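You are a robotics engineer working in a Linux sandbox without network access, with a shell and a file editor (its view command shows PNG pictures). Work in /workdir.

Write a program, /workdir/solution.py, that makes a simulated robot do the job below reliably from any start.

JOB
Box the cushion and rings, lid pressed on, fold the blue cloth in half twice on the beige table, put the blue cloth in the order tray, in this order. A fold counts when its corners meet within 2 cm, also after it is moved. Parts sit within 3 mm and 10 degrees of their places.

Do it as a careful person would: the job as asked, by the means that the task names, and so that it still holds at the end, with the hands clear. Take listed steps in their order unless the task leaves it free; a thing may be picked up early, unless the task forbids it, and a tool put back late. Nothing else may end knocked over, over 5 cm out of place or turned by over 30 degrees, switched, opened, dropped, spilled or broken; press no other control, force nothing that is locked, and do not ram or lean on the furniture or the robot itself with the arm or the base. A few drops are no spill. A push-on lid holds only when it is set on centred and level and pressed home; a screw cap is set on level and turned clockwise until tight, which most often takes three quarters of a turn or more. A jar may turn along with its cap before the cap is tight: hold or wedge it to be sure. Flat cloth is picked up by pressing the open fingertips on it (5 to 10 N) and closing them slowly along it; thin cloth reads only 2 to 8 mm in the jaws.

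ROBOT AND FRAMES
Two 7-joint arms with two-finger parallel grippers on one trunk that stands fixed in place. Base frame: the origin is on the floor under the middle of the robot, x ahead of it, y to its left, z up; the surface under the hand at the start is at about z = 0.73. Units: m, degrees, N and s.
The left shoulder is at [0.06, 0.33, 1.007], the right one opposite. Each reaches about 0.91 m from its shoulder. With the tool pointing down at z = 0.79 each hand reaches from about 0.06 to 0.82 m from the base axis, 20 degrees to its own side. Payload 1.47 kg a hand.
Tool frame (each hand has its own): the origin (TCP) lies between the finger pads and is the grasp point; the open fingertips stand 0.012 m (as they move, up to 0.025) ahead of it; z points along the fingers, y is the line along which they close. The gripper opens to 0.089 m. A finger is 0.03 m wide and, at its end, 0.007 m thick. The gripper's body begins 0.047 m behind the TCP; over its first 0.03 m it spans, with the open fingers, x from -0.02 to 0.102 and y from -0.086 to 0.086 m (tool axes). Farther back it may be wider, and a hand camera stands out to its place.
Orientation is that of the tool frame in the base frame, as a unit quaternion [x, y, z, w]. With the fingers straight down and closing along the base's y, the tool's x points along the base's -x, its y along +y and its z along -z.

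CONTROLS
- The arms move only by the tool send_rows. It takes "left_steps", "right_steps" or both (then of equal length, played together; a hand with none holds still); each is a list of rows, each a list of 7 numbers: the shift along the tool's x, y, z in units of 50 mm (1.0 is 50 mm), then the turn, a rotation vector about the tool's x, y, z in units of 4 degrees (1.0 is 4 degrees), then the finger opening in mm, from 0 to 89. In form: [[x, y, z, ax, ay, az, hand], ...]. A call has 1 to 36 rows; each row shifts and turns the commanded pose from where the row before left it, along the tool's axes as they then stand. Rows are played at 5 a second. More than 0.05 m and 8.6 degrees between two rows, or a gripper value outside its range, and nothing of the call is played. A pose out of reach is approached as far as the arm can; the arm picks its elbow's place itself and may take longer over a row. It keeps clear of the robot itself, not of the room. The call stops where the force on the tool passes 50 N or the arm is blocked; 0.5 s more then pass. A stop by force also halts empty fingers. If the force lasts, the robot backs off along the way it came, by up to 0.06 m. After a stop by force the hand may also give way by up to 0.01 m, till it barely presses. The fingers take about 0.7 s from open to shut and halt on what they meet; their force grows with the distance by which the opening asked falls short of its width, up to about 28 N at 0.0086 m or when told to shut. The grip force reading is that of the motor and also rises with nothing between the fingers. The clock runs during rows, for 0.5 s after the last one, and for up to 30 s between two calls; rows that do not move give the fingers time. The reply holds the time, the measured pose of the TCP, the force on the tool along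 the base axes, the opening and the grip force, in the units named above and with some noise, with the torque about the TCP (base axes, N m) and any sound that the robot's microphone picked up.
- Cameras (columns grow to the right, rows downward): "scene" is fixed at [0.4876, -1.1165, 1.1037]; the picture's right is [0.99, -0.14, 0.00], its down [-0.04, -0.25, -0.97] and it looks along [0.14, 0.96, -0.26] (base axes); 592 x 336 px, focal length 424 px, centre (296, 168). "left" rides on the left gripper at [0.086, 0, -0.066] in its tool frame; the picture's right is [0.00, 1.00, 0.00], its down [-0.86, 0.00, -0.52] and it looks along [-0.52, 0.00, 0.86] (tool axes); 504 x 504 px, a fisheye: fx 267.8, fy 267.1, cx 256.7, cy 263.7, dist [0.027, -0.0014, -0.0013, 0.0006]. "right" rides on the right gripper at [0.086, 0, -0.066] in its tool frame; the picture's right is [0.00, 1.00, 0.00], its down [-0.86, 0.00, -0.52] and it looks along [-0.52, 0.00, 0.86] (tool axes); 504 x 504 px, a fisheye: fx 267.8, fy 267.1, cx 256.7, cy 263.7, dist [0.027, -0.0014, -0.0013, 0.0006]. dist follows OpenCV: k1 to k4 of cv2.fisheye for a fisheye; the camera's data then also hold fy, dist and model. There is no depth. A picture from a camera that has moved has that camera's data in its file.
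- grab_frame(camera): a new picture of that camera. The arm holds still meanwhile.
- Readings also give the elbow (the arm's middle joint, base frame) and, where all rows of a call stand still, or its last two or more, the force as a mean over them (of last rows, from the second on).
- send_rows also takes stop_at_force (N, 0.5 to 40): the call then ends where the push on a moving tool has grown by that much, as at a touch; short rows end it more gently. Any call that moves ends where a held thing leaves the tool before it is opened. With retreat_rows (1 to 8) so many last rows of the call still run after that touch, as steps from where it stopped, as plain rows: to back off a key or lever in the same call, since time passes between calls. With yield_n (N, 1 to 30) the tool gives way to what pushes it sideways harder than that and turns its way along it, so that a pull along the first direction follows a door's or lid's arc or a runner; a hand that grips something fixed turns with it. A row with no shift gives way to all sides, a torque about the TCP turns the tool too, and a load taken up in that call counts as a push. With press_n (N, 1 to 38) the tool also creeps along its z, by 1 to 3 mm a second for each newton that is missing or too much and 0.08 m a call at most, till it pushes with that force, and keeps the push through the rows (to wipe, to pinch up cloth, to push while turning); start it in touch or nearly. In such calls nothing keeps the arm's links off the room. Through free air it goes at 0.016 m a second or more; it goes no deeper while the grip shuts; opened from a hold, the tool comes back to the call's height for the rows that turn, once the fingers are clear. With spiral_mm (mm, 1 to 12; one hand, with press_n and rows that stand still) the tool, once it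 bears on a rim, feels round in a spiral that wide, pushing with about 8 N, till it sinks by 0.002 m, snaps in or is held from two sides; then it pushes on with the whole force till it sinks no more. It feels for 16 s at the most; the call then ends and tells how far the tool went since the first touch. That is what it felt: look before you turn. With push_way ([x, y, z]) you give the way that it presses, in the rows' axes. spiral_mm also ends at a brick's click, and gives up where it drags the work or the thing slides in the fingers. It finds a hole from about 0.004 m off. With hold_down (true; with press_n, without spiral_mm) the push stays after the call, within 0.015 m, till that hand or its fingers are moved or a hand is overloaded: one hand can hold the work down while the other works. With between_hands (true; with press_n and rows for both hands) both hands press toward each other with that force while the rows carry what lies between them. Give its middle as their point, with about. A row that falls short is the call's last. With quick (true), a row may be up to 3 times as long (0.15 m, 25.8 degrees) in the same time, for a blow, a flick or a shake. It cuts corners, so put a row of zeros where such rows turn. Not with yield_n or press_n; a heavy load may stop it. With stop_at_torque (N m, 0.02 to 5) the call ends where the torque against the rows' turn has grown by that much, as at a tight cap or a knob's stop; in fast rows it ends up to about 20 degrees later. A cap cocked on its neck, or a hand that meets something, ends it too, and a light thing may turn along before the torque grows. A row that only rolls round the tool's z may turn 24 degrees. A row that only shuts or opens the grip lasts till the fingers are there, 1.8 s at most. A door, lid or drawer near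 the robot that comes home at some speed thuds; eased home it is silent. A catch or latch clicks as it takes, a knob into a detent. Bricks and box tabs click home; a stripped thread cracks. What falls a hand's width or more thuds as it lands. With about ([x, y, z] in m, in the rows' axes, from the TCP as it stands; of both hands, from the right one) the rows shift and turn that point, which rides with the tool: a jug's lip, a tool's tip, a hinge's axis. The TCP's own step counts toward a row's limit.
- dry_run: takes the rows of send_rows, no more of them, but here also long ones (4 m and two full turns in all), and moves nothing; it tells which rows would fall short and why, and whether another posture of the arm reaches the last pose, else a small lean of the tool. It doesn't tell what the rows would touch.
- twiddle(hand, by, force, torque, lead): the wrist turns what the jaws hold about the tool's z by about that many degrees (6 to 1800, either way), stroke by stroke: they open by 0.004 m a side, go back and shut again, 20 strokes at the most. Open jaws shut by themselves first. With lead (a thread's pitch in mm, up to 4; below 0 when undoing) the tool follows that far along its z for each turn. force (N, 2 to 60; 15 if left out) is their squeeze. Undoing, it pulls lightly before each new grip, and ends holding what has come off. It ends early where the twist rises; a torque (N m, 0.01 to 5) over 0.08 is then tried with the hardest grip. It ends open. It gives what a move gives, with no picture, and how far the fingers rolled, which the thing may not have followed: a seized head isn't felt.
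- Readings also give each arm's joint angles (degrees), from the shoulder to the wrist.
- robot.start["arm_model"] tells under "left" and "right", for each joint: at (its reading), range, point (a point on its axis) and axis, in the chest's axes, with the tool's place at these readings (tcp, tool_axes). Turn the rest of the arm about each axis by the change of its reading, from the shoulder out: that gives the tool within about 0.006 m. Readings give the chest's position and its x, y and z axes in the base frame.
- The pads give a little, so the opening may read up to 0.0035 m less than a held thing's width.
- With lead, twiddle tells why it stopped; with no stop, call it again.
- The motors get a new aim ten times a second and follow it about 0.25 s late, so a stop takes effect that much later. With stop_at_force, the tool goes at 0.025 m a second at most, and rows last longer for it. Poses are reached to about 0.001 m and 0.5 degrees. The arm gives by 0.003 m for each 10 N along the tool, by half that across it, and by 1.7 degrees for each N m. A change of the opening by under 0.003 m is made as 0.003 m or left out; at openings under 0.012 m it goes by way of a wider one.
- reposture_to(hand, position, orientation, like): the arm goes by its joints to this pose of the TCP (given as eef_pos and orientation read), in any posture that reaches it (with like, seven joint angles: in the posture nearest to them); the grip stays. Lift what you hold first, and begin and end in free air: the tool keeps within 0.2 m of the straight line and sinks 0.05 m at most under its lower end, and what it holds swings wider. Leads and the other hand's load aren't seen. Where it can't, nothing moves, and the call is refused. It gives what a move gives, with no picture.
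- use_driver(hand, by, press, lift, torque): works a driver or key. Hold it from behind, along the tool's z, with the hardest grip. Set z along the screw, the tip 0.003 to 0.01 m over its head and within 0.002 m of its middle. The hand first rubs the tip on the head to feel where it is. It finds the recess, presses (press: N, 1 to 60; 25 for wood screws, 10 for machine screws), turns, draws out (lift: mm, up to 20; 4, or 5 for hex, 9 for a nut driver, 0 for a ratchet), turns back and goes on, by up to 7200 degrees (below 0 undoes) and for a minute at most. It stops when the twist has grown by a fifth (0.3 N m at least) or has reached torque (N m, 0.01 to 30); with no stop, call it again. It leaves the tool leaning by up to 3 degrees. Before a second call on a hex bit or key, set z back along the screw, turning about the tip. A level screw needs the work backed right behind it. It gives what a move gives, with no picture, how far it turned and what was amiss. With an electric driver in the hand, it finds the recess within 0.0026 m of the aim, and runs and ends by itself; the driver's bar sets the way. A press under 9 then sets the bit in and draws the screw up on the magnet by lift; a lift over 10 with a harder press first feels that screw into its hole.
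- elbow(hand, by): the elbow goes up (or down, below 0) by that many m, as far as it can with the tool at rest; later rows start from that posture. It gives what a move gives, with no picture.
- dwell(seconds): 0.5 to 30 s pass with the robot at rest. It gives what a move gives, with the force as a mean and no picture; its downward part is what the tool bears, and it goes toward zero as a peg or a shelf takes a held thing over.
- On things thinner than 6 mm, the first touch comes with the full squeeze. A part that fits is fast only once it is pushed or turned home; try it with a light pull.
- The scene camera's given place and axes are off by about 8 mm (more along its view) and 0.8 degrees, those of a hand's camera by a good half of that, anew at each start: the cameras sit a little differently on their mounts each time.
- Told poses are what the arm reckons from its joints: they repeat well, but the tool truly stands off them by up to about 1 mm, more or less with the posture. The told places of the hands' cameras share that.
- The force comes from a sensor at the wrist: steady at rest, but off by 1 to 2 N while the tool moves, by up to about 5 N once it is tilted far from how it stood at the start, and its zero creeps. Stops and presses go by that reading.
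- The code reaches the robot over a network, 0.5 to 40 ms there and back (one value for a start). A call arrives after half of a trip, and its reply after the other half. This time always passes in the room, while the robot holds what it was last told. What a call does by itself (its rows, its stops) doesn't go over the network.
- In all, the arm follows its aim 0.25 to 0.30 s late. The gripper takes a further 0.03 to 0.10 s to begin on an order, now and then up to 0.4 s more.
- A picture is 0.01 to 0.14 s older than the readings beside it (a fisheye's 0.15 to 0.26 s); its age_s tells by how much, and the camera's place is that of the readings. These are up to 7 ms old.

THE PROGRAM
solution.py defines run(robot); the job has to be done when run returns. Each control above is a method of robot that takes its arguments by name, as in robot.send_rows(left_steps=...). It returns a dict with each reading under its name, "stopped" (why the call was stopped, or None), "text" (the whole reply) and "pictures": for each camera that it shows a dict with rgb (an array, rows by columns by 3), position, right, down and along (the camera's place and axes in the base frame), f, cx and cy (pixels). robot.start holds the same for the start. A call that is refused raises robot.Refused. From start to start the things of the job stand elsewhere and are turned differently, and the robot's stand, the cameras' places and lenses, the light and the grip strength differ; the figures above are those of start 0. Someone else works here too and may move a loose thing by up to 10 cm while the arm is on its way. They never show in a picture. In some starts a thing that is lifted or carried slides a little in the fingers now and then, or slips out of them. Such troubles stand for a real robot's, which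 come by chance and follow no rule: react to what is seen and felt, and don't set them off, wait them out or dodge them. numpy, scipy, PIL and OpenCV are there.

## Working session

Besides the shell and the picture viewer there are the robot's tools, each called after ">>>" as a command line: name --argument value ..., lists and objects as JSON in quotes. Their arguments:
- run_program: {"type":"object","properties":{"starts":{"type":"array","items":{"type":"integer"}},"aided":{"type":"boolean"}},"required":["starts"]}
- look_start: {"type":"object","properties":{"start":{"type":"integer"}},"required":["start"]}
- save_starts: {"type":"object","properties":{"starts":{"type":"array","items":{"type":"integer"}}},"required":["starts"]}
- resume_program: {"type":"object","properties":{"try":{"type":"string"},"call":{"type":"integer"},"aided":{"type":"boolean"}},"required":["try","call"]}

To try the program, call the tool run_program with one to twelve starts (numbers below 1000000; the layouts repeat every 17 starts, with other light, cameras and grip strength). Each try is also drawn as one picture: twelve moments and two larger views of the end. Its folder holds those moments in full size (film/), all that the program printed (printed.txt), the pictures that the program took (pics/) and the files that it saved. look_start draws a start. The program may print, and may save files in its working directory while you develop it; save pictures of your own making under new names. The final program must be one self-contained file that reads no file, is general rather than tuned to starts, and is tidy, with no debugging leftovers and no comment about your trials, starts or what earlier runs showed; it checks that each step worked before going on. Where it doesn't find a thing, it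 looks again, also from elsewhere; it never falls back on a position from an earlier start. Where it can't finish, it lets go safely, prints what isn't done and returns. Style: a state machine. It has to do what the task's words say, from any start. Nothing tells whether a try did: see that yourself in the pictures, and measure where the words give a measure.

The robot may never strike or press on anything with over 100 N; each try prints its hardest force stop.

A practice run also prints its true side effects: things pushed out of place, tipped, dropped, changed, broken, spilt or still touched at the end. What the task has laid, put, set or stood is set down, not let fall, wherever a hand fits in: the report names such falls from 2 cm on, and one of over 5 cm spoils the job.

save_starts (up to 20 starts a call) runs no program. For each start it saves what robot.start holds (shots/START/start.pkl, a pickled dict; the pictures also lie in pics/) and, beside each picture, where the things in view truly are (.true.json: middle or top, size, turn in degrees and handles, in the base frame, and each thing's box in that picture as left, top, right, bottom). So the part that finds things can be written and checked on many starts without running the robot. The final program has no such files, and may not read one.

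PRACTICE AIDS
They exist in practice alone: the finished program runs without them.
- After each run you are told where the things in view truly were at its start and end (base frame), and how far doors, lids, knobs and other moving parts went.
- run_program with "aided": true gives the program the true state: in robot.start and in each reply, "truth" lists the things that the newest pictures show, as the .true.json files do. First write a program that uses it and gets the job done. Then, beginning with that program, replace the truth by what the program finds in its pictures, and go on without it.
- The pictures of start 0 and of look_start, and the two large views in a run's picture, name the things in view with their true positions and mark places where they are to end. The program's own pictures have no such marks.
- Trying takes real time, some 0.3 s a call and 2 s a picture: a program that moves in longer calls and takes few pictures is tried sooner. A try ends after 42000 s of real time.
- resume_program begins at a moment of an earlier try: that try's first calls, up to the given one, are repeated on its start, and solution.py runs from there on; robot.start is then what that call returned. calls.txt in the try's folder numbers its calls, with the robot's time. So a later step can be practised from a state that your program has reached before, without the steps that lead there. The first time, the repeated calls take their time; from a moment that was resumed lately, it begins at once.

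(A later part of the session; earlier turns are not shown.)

```bash
cd /workdir && cat dev/motion.py && cat dev/spyc.py && cat dev/qlib.py dev/q18.py && cat dev/m4.py
```

```text
import cv2
import numpy as np
from scipy import ndimage
from scipy.optimize import least_squares
from scipy.spatial.transform import Rotation
from scipy.stats import theilslopes

# --------------------------------------------------------------------------
# Geometry
# --------------------------------------------------------------------------

UP = np.array([0.0, 0.0, 1.0])
TABLE_Z = 0.73
SHOULDER_Z = 1.007
SHOULDER = {"left": np.array([0.06, 0.33]), "right": np.array([0.06, -0.33])}


def rotation(vector):
    return Rotation.from_rotvec(vector).as_matrix()


def rotvec(matrix):
    return Rotation.from_matrix(matrix).as_rotvec()


def turn_z(degrees):
    return rotation(np.radians(degrees) * UP)


def unit(vector):
    vector = np.asarray(vector, float)
    return vector / (np.linalg.norm(vector) + 1e-12)


def heading(vector):
    return float(np.degrees(np.arctan2(vector[1], vector[0])))


def direction(degrees):
    return np.array([np.cos(np.radians(degrees)), np.sin(np.radians(degrees))])


def nearest_angle(angle, to, period=360.0):
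    return angle + period * np.round((to - angle) / period)


def at(xy, z):
    return np.array([xy[0], xy[1], z], float)


def tip_reach(opening):
    """How far the fingertips stand ahead of the TCP at this opening (m)."""
    return float(np.interp(opening, [0.0, 0.02, 0.04, 0.055, 0.07, 0.089],
                           [0.0250, 0.0250, 0.0238, 0.0217, 0.0184, 0.012]))


class Pose:
    """A tool pose: the TCP, the wrist's unwrapped yaw and a lean off the vertical.

    At yaw 180 the camera is on the side away from the robot and the wrist is
    in the middle of its range. The lean is a rotation vector in the base frame.
    """

    FLIP = np.diag([-1.0, 1.0, -1.0])

    def __init__(self, p, yaw, lean=(0.0, 0.0, 0.0)):
        self.p = np.array(p, float)
        self.yaw = float(yaw)
        self.lean = np.array(lean, float)

    @property
    def R(self):
        return rotation(self.lean) @ turn_z(self.yaw) @ self.FLIP

    @classmethod
    def of(cls, p, R, yaw_near):
        axis = np.cross(-UP, R[:, 2])
        lean = unit(axis) * np.arctan2(np.linalg.norm(axis), -R[2, 2])
        level = rotation(-lean) @ R @ cls.FLIP
        return cls(p, nearest_angle(heading(level[:, 0]), yaw_near), lean)

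    def shifted(self, by):
        return Pose(self.p + by, self.yaw, self.lean)

    def at_height(self, z):
        return Pose(at(self.p, z), self.yaw, self.lean)

    def toward(self, other, share):
        return Pose(self.p + share * (other.p - self.p),
                    self.yaw + share * (other.yaw - self.yaw),
                    self.lean + share * (other.lean - self.lean))


def mid_yaw(hand, xy):
    """The yaw at which this hand's wrist is in the middle of its range."""
    return 180.0 + heading(np.asarray(xy)[:2] - SHOULDER[hand])


def in_reach(hand, pose, farthest=0.635):
    """Whether the wrist would be neither too near the shoulder nor too far from it."""
    along = pose.R[:, 2]
    wrist = pose.p - 0.247 * along - at(SHOULDER[hand], SHOULDER_Z)
    wrist -= 0.076 * unit(wrist - (wrist @ along) * along)
    return 0.108 < np.linalg.norm(wrist) < farthest


# --------------------------------------------------------------------------
# Motion
# --------------------------------------------------------------------------

class Trouble(Exception):
    """A step did not work; the state machine decides what comes next."""


class Rig:
    """The two arms, driven by poses in the base frame."""

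    def __init__(self, robot):
        self.robot = robot
        self.reading = robot.start
        self.short = False
        self.sounds = ""
        self.jaw = {hand: 0.0 if self.squeeze(hand) > 3 else min(89.0, 1000 * self.width(hand)) for hand in SHOULDER}

    def pose(self, hand):
        p = self.reading[hand + "_eef_pos"]
        R = Rotation.from_quat(self.reading[hand + "_orientation"]).as_matrix()
        roll = self.reading[hand + "_joint angles"][6]
        return Pose.of(p, R, mid_yaw(hand, p) + (roll if hand == "left" else -roll))

    def width(self, hand):
        return self.reading[hand + "_grip_width"]

    def squeeze(self, hand):
        return self.reading[hand + "_grasp_force"]

    def force(self, hand):
        return np.array(self.reading.get(hand + "_mean force", self.reading[hand + "_contact_force"]))

    @property
    def stopped(self):
        return bool(self.reading["stopped"])

    def send(self, rows, **options):
        steps = {hand + "_steps": [[float(v) for v in row] for row in rows[hand]] for hand in rows}
        self.reading = self.robot.send_rows(**steps, **options)
        self.short = any("out of reach" in key for key in self.reading)
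        self.sounds += str(self.reading.get("heard", ""))
        for hand in rows:
            self.jaw[hand] = rows[hand][-1][6]
        return not (self.stopped or self.short)

    def sample(self, paths, step, turn):
        """Cuts the hands' paths into poses that lie a row apart."""
        now = {hand: self.pose(hand) for hand in paths}
        poses = {hand: [] for hand in paths}
        for goals in zip(*paths.values()):
            goals = dict(zip(paths, goals))
            count = 1
            for hand, goal in goals.items():
                angle = np.hypot(goal.yaw - now[hand].yaw,
                                 np.degrees(np.linalg.norm(goal.lean - now[hand].lean)))
                count = max(count, np.linalg.norm(goal.p - now[hand].p) / step, angle / turn)
            count = int(np.ceil(count))
            for hand, goal in goals.items():
                poses[hand] += [now[hand].toward(goal, (i + 1) / count) for i in range(count)]
            now = goals
        return poses

    def rows(self, hand, poses, jaw=None):
        jaw = self.jaw[hand] if jaw is None else jaw
        rows, last = [], self.pose(hand)
        for pose in poses:
            R = last.R
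            rows.append([*(R.T @ (pose.p - last.p) / 0.05),
                         *(np.degrees(rotvec(R.T @ pose.R)) / 4), jaw])
            last = pose
        return rows

    def follow(self, paths, jaw=None, step=0.045, turn=8.0, rest=0, **options):
        """Plays a list of poses for each hand; False if it was stopped or fell short."""
        poses = self.sample(paths, step, turn)
        for hand in poses:
            poses[hand] += poses[hand][-1:] * rest
        for first in range(0, len(next(iter(poses.values()))), 36):
            rows = {hand: self.rows(hand, poses[hand][first:first + 36], jaw) for hand in poses}
            if not self.send(rows, **options):
                return False
        return True

    def move(self, hand, *poses, **options):
        return self.follow({hand: list(poses)}, **options)

    def unwind(self, hand):
        """Brings an arm whose elbow has swung aside back upright; the hand has to be high up."""
        joints, now = self.reading[hand + "_joint angles"], self.pose(hand)
        if abs(joints[2]) < 50:
            return
        aim = heading(now.p[:2] - SHOULDER[hand]) * (1 if hand == "right" else -1)
        roll = (now.yaw - mid_yaw(hand, now.p)) * (1 if hand == "left" else -1)
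        try:
            self.reading = self.robot.reposture_to(
                hand=hand, position=now.p.tolist(), orientation=Rotation.from_matrix(now.R).as_quat().tolist(),
                like=[aim, 0.0, 0.0, joints[3], 0.0, joints[5], float(np.clip(roll, -170, 170))])
        except self.robot.Refused:
            pass

    def lift_elbow(self, hand):
        """Brings the elbow back over the line from shoulder to hand if it has swung aside."""
        elbow = np.array(self.reading[hand + "_elbow"])[:2] - SHOULDER[hand]
        if abs(elbow @ direction(heading(self.pose(hand).p[:2] - SHOULDER[hand]) + 90)) > 0.08:
            self.reading = self.robot.elbow(hand=hand, by=0.3)

    def set_jaws(self, hands, opening, rows=1, **options):
        """Takes the jaws of these hands to an opening (mm) in so many rows."""
        return self.send({hand: [[0, 0, 0, 0, 0, 0, value] for value in
                                 np.linspace(self.jaw[hand], opening, rows + 1)[1:]]
                          for hand in hands}, **options)

    def press(self, hands, force, rows, **options):
        """Pushes along the tools with this force for so many rows."""
        return self.send({hand: [[0, 0, 0, 0, 0, 0, self.jaw[hand]]] * rows for hand in hands},
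                         press_n=force, **options)

    def shut(self, hand, opening=0.0):
        """Shuts the jaws towards an opening (mm), again if they stall with a weak grip."""
        for _ in range(3):
            self.set_jaws([hand], opening)
            if self.squeeze(hand) > 14 or 1000 * self.width(hand) < opening + 1:
                return
            self.set_jaws([hand], min(89.0, 1000 * self.width(hand) + 4))

    def picture(self, camera):
        self.frame = self.robot.grab_frame(camera=camera)
        return self.frame["pictures"][camera]
TOP={'n':0,'im':None}; SH=[]; LAST={'state':'','ey':0,'order':None}
mm=lambda v:(np.asarray(v)*1000).round().astype(int).tolist()
def cloth_of(r):
    t=thing(r,'blue cloth'); return t[0] if t else None
def truth(rig):
    if not rig.robot.start.get('truth'): return None
    fr=rig.robot.grab_frame(camera='scene'); TOP['scene']=fr['pictures']['scene']['rgb']; t=cloth_of(fr); return np.array(t['own_corners']) if t else None
def tpx(q): return (int((q[1]-TOP['c'][1])*1000+260),int((q[0]-TOP['c'][0])*1000+240))
def tsave(): cv2.imwrite(f"top{TOP['n']:02d}.png",TOP['im'])
def _obs(s,rig,o,*a):
    _,cam,pic=SPY['pics'][-1][:3]
    v=View(pic,s.cell.mounts[cam],s.cell.table)
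    TOP['c']=c=s.lane+(0.16,0) if cam=='right' else s.cell.tray.middle; g=Grid(c,0.26,0.001)
    im=g.warp(v,v.rgb,0.732)[20:500,:,::-1].copy(); TOP['im']=im; TOP['n']+=1
    if not o.found: tsave(); return 'not found'
    t=cloth_of(rig.frame); m=f'top{TOP["n"]} cover {o.cover:.2f}'; Q=Quad(o)
    if t:
        C=np.array(t['own_corners'])
        for i,q in enumerate(C): cv2.circle(im,tpx(q),2,(0,0,255),-1); cv2.putText(im,str(i),(tpx(q)[0]+4,tpx(q)[1]),0,0.6,(0,255,255),2)
        if Q.flaw<0.03: m+=f" true {mm(np.linalg.norm(C-np.roll(C,1,0),axis=1))}"
    if Q.flaw<0.03: m+=f" quad {mm(Q.sides)} flaw {Q.flaw*1000:.0f}"
    cv2.putText(im,f"{TOP['n']} f{s.folds}",(5,20),0,0.8,(0,255,255),2); tsave()
    return m
spy(Folding,'observe',_obs)
REC=[]
def rec(rig,tag,show=True):
    st=LAST['state']
    if st not in ('first_fold','second_fold','deliver'): return
    C=truth(rig)
    if C is None: return
    if tag=='before':
        LAST['C0']=C; o=np.argsort(C[:,0 if st=='first_fold' else 1])
        if st=='first_fold': LAST['pairs']=list(zip(sorted(o[:2],key=lambda i:C[i,1]),sorted(o[2:],key=lambda i:C[i,1])))
        elif st=='second_fold' or not LAST.get('order'):
            r=sorted(o[:2],key=lambda i:C[i,2]); LAST['order']=[r[0],r[1]]+sorted(o[2:],key=lambda i:(i-r[0])%2)
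        if st!='first_fold': LAST['pairs']=[(LAST['order'][0],k) for k in LAST['order'][1:]]
    P=LAST['pairs']; m=' '.join(','.join(map(str,mm(C[b]-C[a]))) for a,b in P)
    if st!='deliver': m+=' slid '+' '.join(','.join(map(str,mm((C-LAST['C0'])[a,:2]))) for a in sorted({a for a,b in P}))
    if st!='first_fold' and (tag in('ironed','let_go') or st=='deliver'): m+=f" XY {mm(max(np.linalg.norm((a-b)[:2]) for a in C for b in C))} 3D {mm(max(np.linalg.norm(a-b) for a in C for b in C))}"
    REC.append(dict(t=rig.reading['time'],state=st,tag=tag,C=C,pairs=P,tips={h:rig.pose(h).p+0.025*rig.pose(h).R[:,2] for h in SHOULDER}))
    if show: print(f"{rig.reading['time']:6.1f}   {st[:6]} {tag:8} {m}")
def _state(n):
    f=getattr(Folding,n)
    def g(self):
        LAST['state']=n; LAST['ey']=0
        try: return f(self)
        finally:
            LAST['state']=''
            if LAST['ey']>self.cell.tray.middle[1]+0.08: print(f"   elbow y up to {LAST['ey']:.3f}")
    setattr(Folding,n,g)
for _n in ('size_up','draw_out','open_out','turn_out','smooth','turn_over','first_fold','second_fold','deliver'):
    if hasattr(Folding,_n): _state(_n)
_snd=Rig.send
def snd(self,rows,**o):
    r=_snd(self,rows,**o); LAST['ey']=max(LAST['ey'],self.reading['left_elbow'][1]); return r
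Rig.send=snd
_pinch=Folding.pinch
def pinch(self,places,yaws,*a,**k):
    for h,xy in places.items():
        d=direction(yaws[h]+90)*0.02; cv2.line(TOP['im'],tpx(xy-d),tpx(xy+d),(0,255,0),2); cv2.putText(TOP['im'],h[0],tpx(xy+0.012),0,0.6,(0,255,0),2)
    tsave(); rec(self.rig,'before',LAST['state']=='deliver')
    try:
        _pinch(self,places,yaws,*a,**k); rec(self.rig,'pinched',LAST['state']!='first_fold')
    finally: print(f"{self.rig.reading['time']:6.1f} pinch",*[f"{h[0]} {self.rig.width(h)*1000:.1f}mm {self.rig.squeeze(h):.0f}N" for h in places])
Folding.pinch=pinch
_iron=Folding.iron
def iron(self,*a,**k):
    _iron(self,*a,**k); rec(self.rig,'ironed')
Folding.iron=iron
_lo=Folding.lift_off
def lo(self,*a,**k):
    rec(self.rig,'stroked',LAST.get('verbose')); _lo(self,*a,**k)
Folding.lift_off=lo
_dr=Folding.drop
def dr(self,*a):
    rec(self.rig,'landed',LAST['state']=='deliver'); _dr(self,*a); rec(self.rig,'dropped')
Folding.drop=dr
_lg=Folding.let_go
def lg(self,*a,**k):
    rec(self.rig,'laid'); _lg(self,*a,**k); rec(self.rig,'let_go')
Folding.let_go=lg
_cc=close_corner; CLOSE=[]
def close_corner(view,guess,outward,z):
    r=_cc(view,guess,outward,z); t,h,pic,T,_=SPY['pics'][-1]; c=cloth_of({'truth':T}); C=np.array(c['own_corners']) if c else None
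    CLOSE.append(dict(t=t,hand=h,pic=pic,C=C,guess=guess,outward=outward,z=z,r=r,p=view.p,R=view.R,state=LAST['state']))
    if LAST.get('quiet'): return r
    if r is None: print(f'{t:6.1f} sight {h} none')
    elif C is not None: print(f'{t:6.1f} sight {h}',*[','.join(map(str,mm(r-q[:2]))) for q in C[np.argsort(C[:,2])] if np.linalg.norm(r-q[:2])<0.04])
    return r
_cal=Folding.calibrate
def cal(self,*a):
    LAST['quiet']=True
    try: _cal(self,*a); m=self.cell.mounts['left']; print('left mount',(m[:3]*1000).round(1),np.degrees(m[3:]).round(2))
    finally: LAST['quiet']=False
Folding.calibrate=cal
def _lane(s,rig,r,*a):
    cell=s.cell; t=[x for x in thing(rig.frame,'order tray')]; T=cell.tray
    print('CTX',repr((cell.mounts['right'].tolist(),cell.table.colour.tolist(),cell.table.corner.tolist(),(cell.board.middle.tolist(),*(2*cell.board.half).tolist(),cell.board.yaw))))
    SPY['picsA']=SPY['pics']; SPY['pics']=SPY['pics'][-1:]
    return f"lane {s.lane.round(3)} tray {T.middle.round(3)} {T.half.round(3)} {T.yaw%90:.1f}"+(f" true {t[0].get('top',t[0].get('centre'))} {t[0]['yaw']%90}" if t else '')
spy(Folding,'find_lane',_lane)
_insp=Folding.inspect
def insp(self):
    try:
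        LAST['state']='deliver'; rec(self.rig,'final'); LAST['state']=''
        return _insp(self)
    finally: print(f"{self.rig.reading['time']:6.1f} inspect",_obs(self,self.rig,self.outline),f"in tray {self.cell.tray.distance(self.outline.rim).max():.3f}" if self.outline.found else '')
Folding.inspect=insp
def finish():
    print('END',round(time.time()-T0)); pickle.dump(SPY['pics'],open('spy.pkl','wb')); pickle.dump(REC,open('rec.pkl','wb')); pickle.dump(CLOSE,open('close.pkl','wb')); pickle.dump(SPY.get('picsA',[]),open('spya.pkl','wb')); sys.stdout=sys.__stdout__
def scene(F): truth(F.rig); SH.append(cv2.resize(TOP['scene'][60:210,190:362,::-1],(390,340)))
def cam(F,h=None):
    if h: F.rig.picture(h)
    SH.append(cv2.resize(SPY['pics'][-1][2]['rgb'][110:420,80:435,::-1],(390,340)))
def top(F,half=0.195):
    _,h,pic=SPY['pics'][-1][:3]; v=View(pic,F.cell.mounts[h],F.cell.table); g=Grid(F.outline.centre,half,half/195); SH.append(g.warp(v,v.rgb,0.733)[365:25:-1,::-1,::-1].copy()[:340,:390])
def label(t): cv2.putText(SH[-1],str(t),(5,22),0,0.7,(0,255,255),2)
def sheet():
    while len(SH)%4 or not SH: SH.append(np.zeros((340,390,3),np.uint8))
    cv2.imwrite('sheet.png',np.vstack([np.hstack(SH[i:i+4]) for i in range(0,len(SH),4)]))
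LAST['quiet']=True
def close(F,pair,z):
    try: F.sight(pair,z)
    except Trouble as e: print(e)
    for c in CLOSE[-len(pair):]:
        im=c['pic']['rgb'][130:400,100:410,::-1]; SH.append(cv2.convertScaleAbs(cv2.resize(im,(390,340)),alpha=150/im.mean())); label(c['hand'])
def handpic(F,h,t):
    F.rig.picture(h); im=SPY['pics'][-1][2]['rgb'][190:460,100:410,::-1]; SH.append(cv2.convertScaleAbs(cv2.resize(im,(390,340)),alpha=130/im.mean())); label(t)
_dr2=Folding.drop
def dr2(self,*a):
    H=list(self.held); print('slant',[round(np.degrees(np.linalg.norm(self.rig.pose(h).lean))) for h in H])
    if LAST['state']!='deliver': handpic(self,H[0],'landed')
    _dr2(self,*a)
    if LAST['state']!='deliver': handpic(self,H[0],'dropped')
Folding.drop=dr2
def run(robot):
    job=restore(robot); F=job.folding; rig=F.rig
    try:
        F.outline=F.observe(); F.first_fold()
        F.outline=F.observe(); Q=Quad(F.outline); close(F,{"left":Q.corner(3),"right":Q.corner(0)},0.736); F.second_fold()
        F.outline=F.observe(); close(F,{"right":Quad(F.outline).corner(0)},0.738); top(F,0.12)
        F.deliver()
        try: F.inspect()
        finally: top(F,0.15)
    except Trouble as e: print('TROUBLE',e)
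    finally: sheet(); finish()
def run(robot):
    job=restore(robot); F=job.folding; rig=F.rig; h='left'; f,inset,slant,spare,top,PRESS=VAR; t=0.0022
    try:
        C=strip_corners(F); offs(F,'start'); F.withdraw({'right':Cell.PARK['right']})
        way=heading(C['right']-C[h]); ahead=direction(way); inward=direction(way+90); op=f+10
        xy=C[h]+inset/1000*inward+(f-op/2)/1000*ahead; yaw=nearest_angle(way+90,0,180)
        down=slanted(pinching(h,at(xy,TABLE_Z+0.001),yaw),way,cant(op,t))
        F.go({h:[reaching(h,at(xy,F.CLEAR_Z),yaw),down.shifted(0.03*UP)]},jaw=op)
        F.touch({h:down},12); F.stroke([*np.linspace(op,13,round((op-13)/4)+1)[1:],0,0],{h:way},12,t)
        F.go({h:[rig.pose(h).shifted(0.015*UP)]},step=0.008,rest=1); note(F,h,'up'); F.held[h]=0
        taken=F.tips(h)[:2]; end=C['right']+inset/1000*inward; goal=end-(f+spare)/1000*ahead
        def st(s,z): return slanted(reaching(h,at(taken+s*(goal-taken),TABLE_Z+z),yaw),way+180,s*slant)
        F.go({h:[st(*p) for p in ((0.12,0.05),(0.3,0.09),(0.5,0.112),(0.72,0.093),(0.9,0.052),(1,0.028),(1,top/1000))]},step=0.018,rest=2)
        F.drop(); offs(F,'dropped')
        down=tilted(at(end-0.078*ahead,TABLE_Z+0.001),yaw,way,5)
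        F.go({h:[rig.pose(h).at_height(down.p[2]+0.05),down.shifted(0.05*UP)]},jaw=13,step=0.03)
        F.touch({h:down},4); F.stroke(np.linspace(13,89,11)[1:],{h:way},4)
        F.lift_off([h]); offs(F,'ironed')
        for over,force,turn in PRESS:
            T=truth(rig)[LAST['order'][3],:2]; out=direction(way-turn)
            xy=T+(0.007-over/1000)*out+(0.008*inward if turn==0 else 0); p=Pose(at(xy,TABLE_Z+0.025),yaw-turn)
            F.go({h:[p.shifted(0.04*UP)]},jaw=0)
            F.touch({h:p},force); note(F,h,f'press {over} {force} {turn}'); tippic(F,h,'press')
            F.go({h:[p.shifted(0.04*UP)]},rest=2,jaw=40); offs(F,'pressed'); tippic(F,h,'after')
    except Trouble as e: print('TROUBLE',e)
    finally: sheet(); finish()
```

```bash
cd /workdir && cat ed.py && cat sh2.sh && cat sum.py && grep -n "def flat_ring" -A48 dev/boxing.py | head -120 && cat dev/t_flat.py
```

```text
class Ed:
    def __init__(s,p): s.p='/workdir/dev/'+p; s.s=open(s.p).read()
    def sub(s,a,b):
        assert s.s.count(a)==1,(s.s.count(a),a); s.s=s.s.replace(a,b)
    def block(s,start,end,new):
        assert s.s.count(start)==1,(s.s.count(start),start)
        i=s.s.index(start); j=s.s.index(end,i) if end else len(s.s); s.s=s.s[:i]+new+s.s[j:]
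    def save(s): open(s.p,'w').write(s.s)
#!/bin/bash
cd /workdir; date; F=""; for n in "$@"; do tail -q -n +3 runs/${n}_start*/log.txt | cut -c8-130; F="$F $(ls runs/${n}_*/sheet.png)"; done; rm -f v/a.png; python3 mont.py v/a.png 1 ${S:-0.75} $F
import sys,glob,re
for d in sorted(glob.glob(f'runs/{sys.argv[1]}*'),key=lambda d:int(d.split('start')[1])):
    try: L=open(d+'/log.txt').read()
    except: continue
    A,_,B=L.partition('\nlane\n'); out=[]
    tr=[x[:38] for x in re.findall(r'trouble: (.*)',A)]
    for l in B.split('\n'):
        l=re.sub(r'^ *[\d.]+ +','',l)
        if l in('draw out','open','turn out','smooth','turn over','first fold','second fold','deliver'): out.append({'draw out':'D','open':'o','turn out':'U','smooth':'s','turn over':'T','first fold':'\n   F1','second fold':'\n   F2','deliver':'\n   DL'}[l])
        elif l.startswith('observe'): m=re.search(r'cover (\S+)',l); q=re.search(r'flaw (\d+)',l); out.append((m.group(1)[1:] if m and m.group(1)[0]=='0' else m.group(1) if m else 'none')+(f'/{q.group(1)}' if q else ''))
        elif 'trouble' in l: out.append('!'+l.split('trouble: ')[1][:34]+'!')
        elif 'ironed' in l:
            x=re.sub(r' slid \S+( -?\d+,-?\d+)?','',l.split('ironed')[1].strip())
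            if out[-1].startswith('['): out.pop()
            out.append('['+x+']')
        elif 'final' in l: out.append('{'+l.split('final')[1].strip()+'}')
        elif l.startswith('pinch') and ('F2' in out[-1] or 'DL' in out[-1]): out.append('w'+l.split()[2][:-2])
        elif l.startswith(('done','not done')): out.append(l[:30])
    s=' '.join(out); n=int(sys.argv[2]) if len(sys.argv)>2 else 420
    print(d.split('start')[1],*tr[:4],s[:n].replace('\n  ','|'), '...' if len(s)>n else '')
85:    def flat_ring(self, view, near):
86-        """A ring that lies flat near a place: from above it is too thin a line to be spotted by its colour."""
87-        for shift in [(0, 0)] + [0.007 * direction(way) for way in range(0, 360, 60)]:
88-            guess = Body(RING, at(near[:2] + shift, TABLE_Z + 0.008), rotation([np.pi / 2, 0, 0]))
89-            ring = fit(guess, [view], spread(5, 5, 5, 3, 0.1, 3))
90-            if ring.support > 0.85:
91-                return ring
92-        return None
93-
94-    def locate(self, shape):
95-        """Finds a thing from close above; where it is not in its place, looks for it from high up."""
96-        lookouts = iter(self.LOOKOUTS)
97-        for _ in range(14):
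98-            if not self.known[shape]:
99-                lookout = next(lookouts, None)
100-                if lookout is None:
101-                    break
102-                self.note(self.cell.look_from(lookout))
103-                continue
104-            guess = self.known[shape].pop(0)
105-            view = self.cell.look_from(self.above(guess))
106-            body = self.measure(shape, view, guess.p)
107-            if body and body.support > 0.3 and np.linalg.norm(body.p[:2] - guess.p[:2]) > 0.035:
108-                self.known[shape].insert(0, body)
109-            elif body and body.support > 0.5:
110-                return body, view
111-        raise Trouble(f"the {shape.name} was not found")
112-
113-    def find_box(self, view=None):
114-        """The box's pose: from the view if it is still in its place, else by looking for it."""
115-        shape, rise = (CUSHION, FITS[CUSHION].seat) if self.has_cushion else (BOX, 0.0)
116-        body = Body(shape, self.box.p + rise * UP, self.box.R)
117-        if view:
118-            body = fit(body, [view], spread(5, 5, 1, 1, 1, 4))
119-        if body.support < 0.7:
120-            self.known[shape] = [body]
121-            body, view = self.locate(shape)
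122-        self.box = Body(BOX, body.place((0, 0, -rise)), body.R)
123-        return view
124-
125-    def level_box(self):
126-        return Body(BOX, at(self.box.p, TABLE_Z + BOX.size[2] / 2), turn_z(self.box.yaw))
127-
128-    def spare_place(self, ring):
129-        """A place for a ring near the table's right edge, clear of the other things."""
130-        places = [at((x, self.cell.table.corner[1] + 0.055), TABLE_Z + RING.size[2] / 2) for x in np.arange(0.42, 0.7, 0.03)]
131-        return max(places, key=lambda place: min(self.room([place], ring), self.cell.board.distance(place) + 0.05, 0.11))
132-
133-    def free_place(self, view):
import pickle,cv2,numpy as np,re,glob,json,sys
sys.path.insert(0,'/workdir')
from solution import *
def resp(v,near,z):
    g=Grid(near,0.035,0.0005); red=g.warp(v,-v.green,z)
    steps=np.arange(-32,33)*g.cell; r=np.hypot(steps[:,None],steps); a=np.arctan2(steps[:,None],steps)
    R=[]
    for k in range(6):
        sector=np.cos(a-k*np.pi/3)>0.85
        rim,out=(np.exp(-((r-x)/0.001)**2)*sector for x in (0.0098,0.014))
        R.append(cv2.filter2D(red,-1,rim/rim.sum()-out/out.sum()))
    m=np.min(R,0); m[:32]=m[-32:]=0; m[:,:32]=m[:,-32:]=0
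    i=np.unravel_index(np.argmax(m),m.shape); return g.to_xy(i[::-1]).round(4),round(float(m.max()),3)
P=pickle.load(open(f'runs/080_start48/spy.pkl','rb'))
T=Table(); T.extend(View(P[0][2],np.zeros(6),T))
for t0 in (188,191,198,200,205,210):
    t,h,pic,Tr,R=min(P,key=lambda p:abs(p[0]-t0))
    v=View(pic,np.array([.0011,-.0007,-.0114,*np.radians([.13,-.21,.25])]),T,T.colour)
    print(t,[resp(v,n,0.738) for n in ((0.556,-0.167),(0.52,-0.1),(0.45,-0.25),(0.59,-0.13))])
for t0 in (113,154):
    t,h,pic,Tr,R=min(P,key=lambda p:abs(p[0]-t0))
    v=View(pic,np.array([.0011,-.0007,-.0114,*np.radians([.13,-.21,.25])]),T,T.colour)
    print(t,[resp(v,x['centre'],x['centre'][2]-0.003) for x in Tr if x['name']=='copper ring'])
P=[p for r in glob.glob('runs/0[27]*/spy*.pkl') if 0 for p in pickle.load(open(r,'rb'))]
```

```bash
cd /workdir && sed -n 1,84p dev/boxing.py && sed -n 133,330p dev/boxing.py
```

```text
# --------------------------------------------------------------------------
# Boxing the cushion and the rings
# --------------------------------------------------------------------------

class Fit:
    """How a part is gripped and how it goes into or onto the box.

    grip: how far the fingertips reach down its sides; seat: its middle over
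    the box's middle; depth: how far it goes in; corner: the corner of its
    mating outline; tilt: the pitch and roll at which that corner is entered
    first, by sink; over: it goes over its mate, not into it; force: the push.
    """

    def __init__(self, grip, seat=0.0, depth=0.0, corner=(0, 0), tilt=(0, 0), sink=0.0, over=False, force=0.0):
        self.grip, self.seat, self.depth, self.corner = grip, seat, depth, corner
        self.tilt, self.sink, self.over, self.force = tilt, sink, over, force


FITS = {
    BOX: Fit(0.010),
    CUSHION: Fit(0.009, 0.008, 0.012, (0.0415, 0.0185), (4, 9), 0.003, False, 12),
    RING: Fit(0.009, 0.020, 0.011, (0.0, 0.004), (0, 24), 0.0018, False, 8),
    LID: Fit(0.016, 0.0235, 0.012, (0.042, 0.019), (5.5, 12), 0.005, True, 25),
}


class Boxing:
    """The right hand's work on the box, the cushion, the rings and the lid."""

    HAND = "right"
    FARTHEST_LEFT = 0.2
    LOOKOUTS = [Pose((0.42, -0.33, 1.03), 180), Pose((0.50, -0.12, 1.03), 180), Pose((0.30, -0.12, 0.98), 180),
                Pose((0.58, -0.30, 0.98), 180), Pose((0.30, -0.38, 0.98), 180), Pose((0.50, 0.06, 1.00), 180)]

    def __init__(self, cell):
        self.cell, self.rig = cell, cell.rig
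        self.known = {shape: [] for shape in FITS}
        self.box = None
        self.has_cushion = False
        self.calibrated = False
        self.station = None
        self.origin = None
        self.blocked = []

    # ---- finding ----

    def in_box(self, body):
        return self.has_cushion and Patch(self.box.p, 0.083, 0.016, self.box.yaw).distance(body.p) < 0.003

    def note(self, view):
        """Takes what a view from high up shows as the places where to look for the things."""
        grid = Grid(view.p, 0.36, 0.0015)
        self.cell.table.extend(view)
        for shape in FITS:
            found = [body for body in spot(shape, view, grid)
                     if (shape is not RING or not self.in_box(body)) and body.p[1] < self.FARTHEST_LEFT]
            self.known[shape] = found + [old for old in self.known[shape]
                                         if all(np.linalg.norm(old.p - new.p) > 0.03 for new in found)]

    def above(self, body, z=TABLE_Z + 0.11):
        """The pose from which the camera looks down on a body."""
        middle = mid_yaw(self.HAND, body.p)
        yaw = middle if body.shape is RING else nearest_angle(body.yaw, middle, 180)
        out = body.p[:2] + 0.075 * direction(yaw) - SHOULDER[self.HAND]
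        return Pose(at(SHOULDER[self.HAND] + unit(out) * np.clip(np.linalg.norm(out), 0.175, 0.69), z), yaw)

    def measure(self, shape, view, near):
        """The exact pose of the thing of this shape that the view shows nearest to a place."""
        found = [body for body in spot(shape, view, Grid(near, 0.13, 0.001))
                 if shape is not RING or not self.in_box(body)]
        best = min(found, key=lambda body: np.linalg.norm(body.p[:2] - near[:2]), default=None)
        if best:
            guess, doubt = best, spread(4, 4, 5, 3, 0.1, 20) if shape is RING else spread(8, 8, 5, 8, 8, 10)
            best = fit(guess, [view], doubt)
            for slide in (0.012, -0.012, 0.024, -0.024):
                if best.support < 0.8 and shape is not RING:
                    best = max(best, fit(guess.moved(np.array([slide, 0, 0, 0, 0, 0])), [view], doubt),
                               key=lambda body: body.support)
        if shape is RING and not (best and best.support > 0.8 and np.linalg.norm(best.p[:2] - near[:2]) < 0.02):
            return self.flat_ring(view, best.p if best and np.linalg.norm(best.p[:2] - near[:2]) < 0.02 else near) or best
        return best

    def free_place(self, view):
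        """A bare, level place near the board with room for the fingers, away from the cloth's side."""
        grid = Grid(view.p, 0.36, 0.003)
        xy = grid.points(TABLE_Z)[..., :2]
        free = bare_table(view, grid) & (self.cell.board.distance(xy) > 0.005)
        for body in self.known[CUSHION] + self.known[RING] + self.known[LID]:
            free &= Patch(body.p, *body.shape.size[:2], body.yaw).distance(xy) > 0.008
        room = ndimage.minimum_filter(ndimage.distance_transform_edt(free) * grid.cell, (int(0.05 / grid.cell), 1))
        reach = np.linalg.norm(xy - SHOULDER[self.HAND], axis=2)
        worth = np.minimum(room, 0.065) - 0.3 * np.maximum(0, reach - 0.56) \
            - 0.3 * np.maximum(0, 0.35 - reach) - 0.25 * np.maximum(0, xy[..., 1] - self.cell.board.middle[1] + 0.05)
        inside = self.cell.table.depth(xy)
        worth -= 0.6 * np.maximum(0, 0.13 - inside)
        worth[(room < 0.04) | (reach > 0.65) | (inside < 0.09)] = -1
        best = np.unravel_index(np.argmax(worth), worth.shape)
        return worth[best], xy[best]

    # ---- handling ----

    def room(self, points, but=None):
        """How far points are from the nearest of the things known, leaving one body out."""
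        others = [other for other in sum(self.known.values(), [self.box] if self.box else [])
                  if but is None or np.linalg.norm(other.p[:2] - but.p[:2]) > 0.015
                  and (other.shape is not but.shape or but.shape is RING)]
        return min((Patch(other.p, *other.shape.size[:2], other.yaw).distance(points).min() for other in others),
                   default=1.0)

    def grip_point(self, body, opening):
        """The place along a thing, from its middle, where the fingers best pass the things beside it."""
        fingers = np.array([(x, side * (opening / 2000 + 0.004), 0) for x in (-0.015, 0, 0.015) for side in (-1, 1)])
        body = facing(body, at(direction(mid_yaw(self.HAND, body.p)), 0))
        slides = np.array([0, -0.5, 0.5, -1, 1]) * (0.012 if body.shape is RING else 0.032)
        return max(slides, key=lambda slide: min(self.room(body.place(fingers + (slide, 0, 0)), body), 0.01)
                   - 0.1 * abs(slide) - 0.02 * self.blocked.count(slide))

    def grasp_pose(self, body, slide):
        """The pose that takes a thing squarely by its sides, pitched as far as the arm's reach needs."""
        shape, middle = body.shape, mid_yaw(self.HAND, body.p)
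        upright = turn_z(body.yaw) if shape is RING else body.R
        upright = facing(Body(shape, body.p, upright), at(direction(middle), 0)).R
        for pitch in np.radians([0, -6, 6, -12, 12, -18, 18, -24, -30]):
            height = shape.size[2] / 2 - FITS[shape].grip + (shape is not RING) * 0.012 * np.sin(abs(pitch))
            tips = body.p + upright @ (slide, 0, height)
            R = upright @ Pose.FLIP @ rotation([0, -pitch, 0])
            pose = Pose.of(tips - tip_reach(shape.size[1]) * R[:, 2], R, middle)
            if in_reach(self.HAND, pose):
                return pose
        raise Trouble(f"the {shape.name} is out of reach")

    def pick(self, body, first_view):
        """Takes a thing by its sides after a last look at it; gives its pose in the tool's frame."""
        rig, shape = self.rig, body.shape
        opening = 1000 * shape.size[1] + (18 if self.calibrated else 22)
        slide = self.grip_point(body, opening)
        grasp = self.grasp_pose(body, slide)
        self.cell.travel(self.HAND, grasp.shifted(-0.03 * grasp.R[:, 2]), jaw=opening)
        view = self.cell.look()
        turns = (3, 0.1, 4) if shape is RING else (4, 4, 3)
        if self.calibrated:
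            body = fit(body, [first_view, view], spread(3, 3, 6, *turns))
        body = fit(body, [view], spread(3, 3, 0.3 if self.calibrated else 4, *turns))
        if body.support < 0.5:
            raise Trouble(f"the {shape.name} is no longer in its place")
        grasp = self.grasp_pose(body, slide)
        inward = grasp.R[:, 2]
        if rig.move(self.HAND, grasp.shifted(-0.018 * inward), step=0.01, rest=1, stop_at_force=8):
            rig.move(self.HAND, grasp.shifted((0 if self.calibrated else 0.018) * inward), step=0.004, stop_at_force=4)
        if (grasp.p - rig.pose(self.HAND).p) @ inward > FITS[shape].grip - 0.004:
            self.blocked.append(slide)
            raise Trouble(f"the fingers met something beside the {shape.name}")
        if not self.calibrated:
            rig.move(self.HAND, rig.pose(self.HAND).shifted(-0.005 * inward), step=0.005)
        self.blocked = []
        self.origin = rig.pose(self.HAND)
        rig.set_jaws([self.HAND], max(13.0, 1000 * shape.size[1] + 4))
        rig.shut(self.HAND, max(0.0, 1000 * shape.size[1] - 9))
        self.check_hold(shape, 0.001)
        tool = rig.pose(self.HAND)
        p, up = tool.R.T @ (body.p - tool.p), tool.R.T @ (UP if shape is RING else body.R[:, 2])
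        return Body(shape, (p[0], 0, p[2]), rotation([0, np.arctan2(-up[0], -up[2]), 0]) @ np.diag([1.0, -1.0, -1.0]))

    def check_hold(self, shape, askew=0.003):
        if not -0.003 < self.rig.width(self.HAND) - shape.size[1] < askew:
            raise Trouble(f"the {shape.name} is not square between the fingers")

    def see_held(self, held, view):
        """Measures how a thing sits in the fingers now; gives its pose in the base frame."""
        self.check_hold(held.shape)
        tool = self.rig.pose(self.HAND)
        guess = Body(held.shape, tool.p + tool.R @ held.p, tool.R @ held.R)
        aside = 0.5 if self.calibrated else 4
        doubt = spread(4, aside, 1.5, 0.3, 0.1, 0.3) if held.shape is RING else spread(5, aside, 4, 0.5, 6, 0.5)
        body = fit(guess, [view], doubt)
        for slide in ((0, 0, -0.005), (0.007, 0, -0.002), (-0.007, 0, -0.002)):
            if body.support < 0.7:
                body = max(body, fit(guess.moved(np.r_[slide, 0, 0, 0]), [view], doubt), key=lambda b: b.support)
        if body.support < 0.45:
            raise Trouble(f"the {held.shape.name} is not seen in the fingers")
        return body

    def carrier(self, body):
        """A function that gives the tool's pose for any pose of the body now held."""
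        tool = self.rig.pose(self.HAND)

        def holding(goal):
            turn = goal.R @ body.R.T
            return Pose.of(goal.p + turn @ (tool.p - body.p), turn @ tool.R, tool.yaw)

        return holding

    def let_go(self, shape):
        self.rig.set_jaws([self.HAND], 1000 * shape.size[1] + 12, 2)
        self.origin = None
        self.cell.rise(self.HAND)

    def set_down(self, held, xy):
        """Stands the held thing on the table, level and lengthwise ahead."""
        shape = held.shape
        body = self.see_held(held, self.cell.look_from(Pose(at(xy, TABLE_Z + 0.08), 180)))
        holding = self.carrier(body)
        goal = facing(Body(shape, at(xy, TABLE_Z + shape.size[2] / 2), np.eye(3)), body.R[:, 0])
        self.rig.move(self.HAND, holding(goal).shifted(0.016 * UP), step=0.015)
        self.rig.move(self.HAND, holding(goal).shifted(-0.016 * UP), step=0.003, stop_at_force=4)
        self.check_hold(shape)
        if not self.rig.stopped:
            raise Trouble(f"the {shape.name} did not meet the table")
        self.rig.press([self.HAND], 6, 3)
        self.let_go(shape)
        return goal

    def stand_up(self, ring):
        """Takes a ring that lies flat across its width, and stands it near the table's right edge."""
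        rig, cell = self.rig, self.cell

        def holding(centre, yaw, pitch):
            pose = Pose(centre, yaw, np.radians(pitch) * at(direction(yaw + 90), 0))
            return pose.shifted(pose.R @ (0.007, 0, 0.002 - tip_reach(0.022)))

        def fingers(yaw):
            return [ring.p[:2] + x * direction(yaw) + y * direction(yaw + 90)
                    for x in (-0.022, -0.007, 0.008) for y in (-0.021, 0.021)]

        yaw = max(mid_yaw(self.HAND, ring.p) + np.array([0, 30, -30, 60, -60, 90, -90]),
                  key=lambda yaw: min(self.room(fingers(yaw), ring), 0.012) - 0.02 * self.blocked.count(round(yaw, -1)))
        cell.travel(self.HAND, holding(ring.p + 0.035 * UP, yaw, -6), jaw=34)
        ring = fit(ring, [cell.look()], spread(4, 4, 2, 3, 0.1, 3))
        grasp = holding(ring.p, yaw, -6)
        rig.move(self.HAND, grasp.shifted(0.012 * UP), grasp.shifted(-0.01 * UP), step=0.003, stop_at_force=3)
        rig.move(self.HAND, rig.pose(self.HAND).shifted(0.0015 * UP))
        self.origin = rig.pose(self.HAND)
        rig.shut(self.HAND, 13)
        if abs(rig.width(self.HAND) - RING.size[0]) > 0.003:
            self.blocked.append(round(yaw, -1))
            raise Trouble("the flat ring is not between the fingers")
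        spot = self.spare_place(ring)
        cell.travel(self.HAND, holding(spot + 0.15 * UP, 270, 0))
        upright = holding(spot, 270, 80)
        if not rig.move(self.HAND, upright.shifted(0.15 * UP), upright.shifted(0.03 * UP), step=0.03):
            raise Trouble("the ring cannot be stood up")
        rig.move(self.HAND, upright.shifted(-0.008 * UP), step=0.003, stop_at_force=3)
        rig.move(self.HAND, rig.pose(self.HAND).shifted(0.0005 * UP))
        rig.set_jaws([self.HAND], 40, 4)
        self.origin, self.blocked = None, []
        back = rig.pose(self.HAND).shifted(-0.04 * upright.R[:, 2])
        rig.move(self.HAND, back, back.shifted(0.15 * UP), holding(spot + 0.2 * UP, 225, 0), step=0.03)
        self.known[RING].insert(0, Body(RING, spot, np.eye(3)))

    def sink(self, seated):
        """Lowers the held part towards its seat till it touches; gives how far short it is."""
        self.rig.move(self.HAND, self.rig.pose(self.HAND).at_height(seated.p[2] - 0.005), step=0.002, stop_at_force=3)
        return self.rig.pose(self.HAND).p[2] - seated.p[2]

    def enter_by_corner(self, holding, on_rim):
        """Dips one corner past the rim, pushes the light box flush with it side by side and levels the part."""
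        how = FITS[on_rim.shape]
        side = np.sign(on_rim.R[0, 0]) * (-1 if how.over else 1)
        corner = np.array([side * how.corner[0], side * how.corner[1], -on_rim.shape.size[2] / 2])
        way = np.sign([*how.corner, 0]) * np.sign(on_rim.R[0, 0]) / 1000

        def stage(along, across, sink, pitch, roll):
            R = on_rim.R @ rotation(np.radians([0, side * pitch * how.tilt[0], 0])) \
                @ rotation(np.radians([-side * roll * how.tilt[1], 0, 0]))
            place = on_rim.place(corner + way * (along, across, 0) - sink * UP)
            return holding(Body(on_rim.shape, place - R @ corner, R))

        self.rig.move(self.HAND, stage(0, 0, -0.005, 0, 0), stage(-2.5, -2.5, -0.005, 0.5, 0.5),
                      stage(-2.5, -2.5, -0.003, 1, 1), step=0.005, turn=5, rest=1)
        pushes = [(-2.5, -2.5, 1, 1), (2, -2.5, 1, 1), (2, 2, 1, 1), (2, 2, 1, 1), (3.5, 2, 1, 1), (4.5, 2, 0, 1),
                  (4.5, 2, 0, 1), (4.5, 3.5, 0, 1)] if how.tilt[0] else [(0, -2.5, 1, 1), (0, 3.5, 1, 1)]
        pushes += [(pushes[-1][0], 3.5 + 1.5 * share, 0, 1 - share) for share in (0.25, 0.5, 0.75, 1)]
        self.rig.move(self.HAND, *(stage(x, y, how.sink, pitch, roll) for x, y, pitch, roll in pushes),
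                      step=0.002, turn=3, stop_at_force=8, rest=1)

    def insert(self, held, pick_place=lambda view: 0.0):
        """Takes the held part to its seat in the box and presses it home."""
        rig, shape, how = self.rig, held.shape, FITS[held.shape]
        rig.sounds = ""
        for _ in range(4):
```

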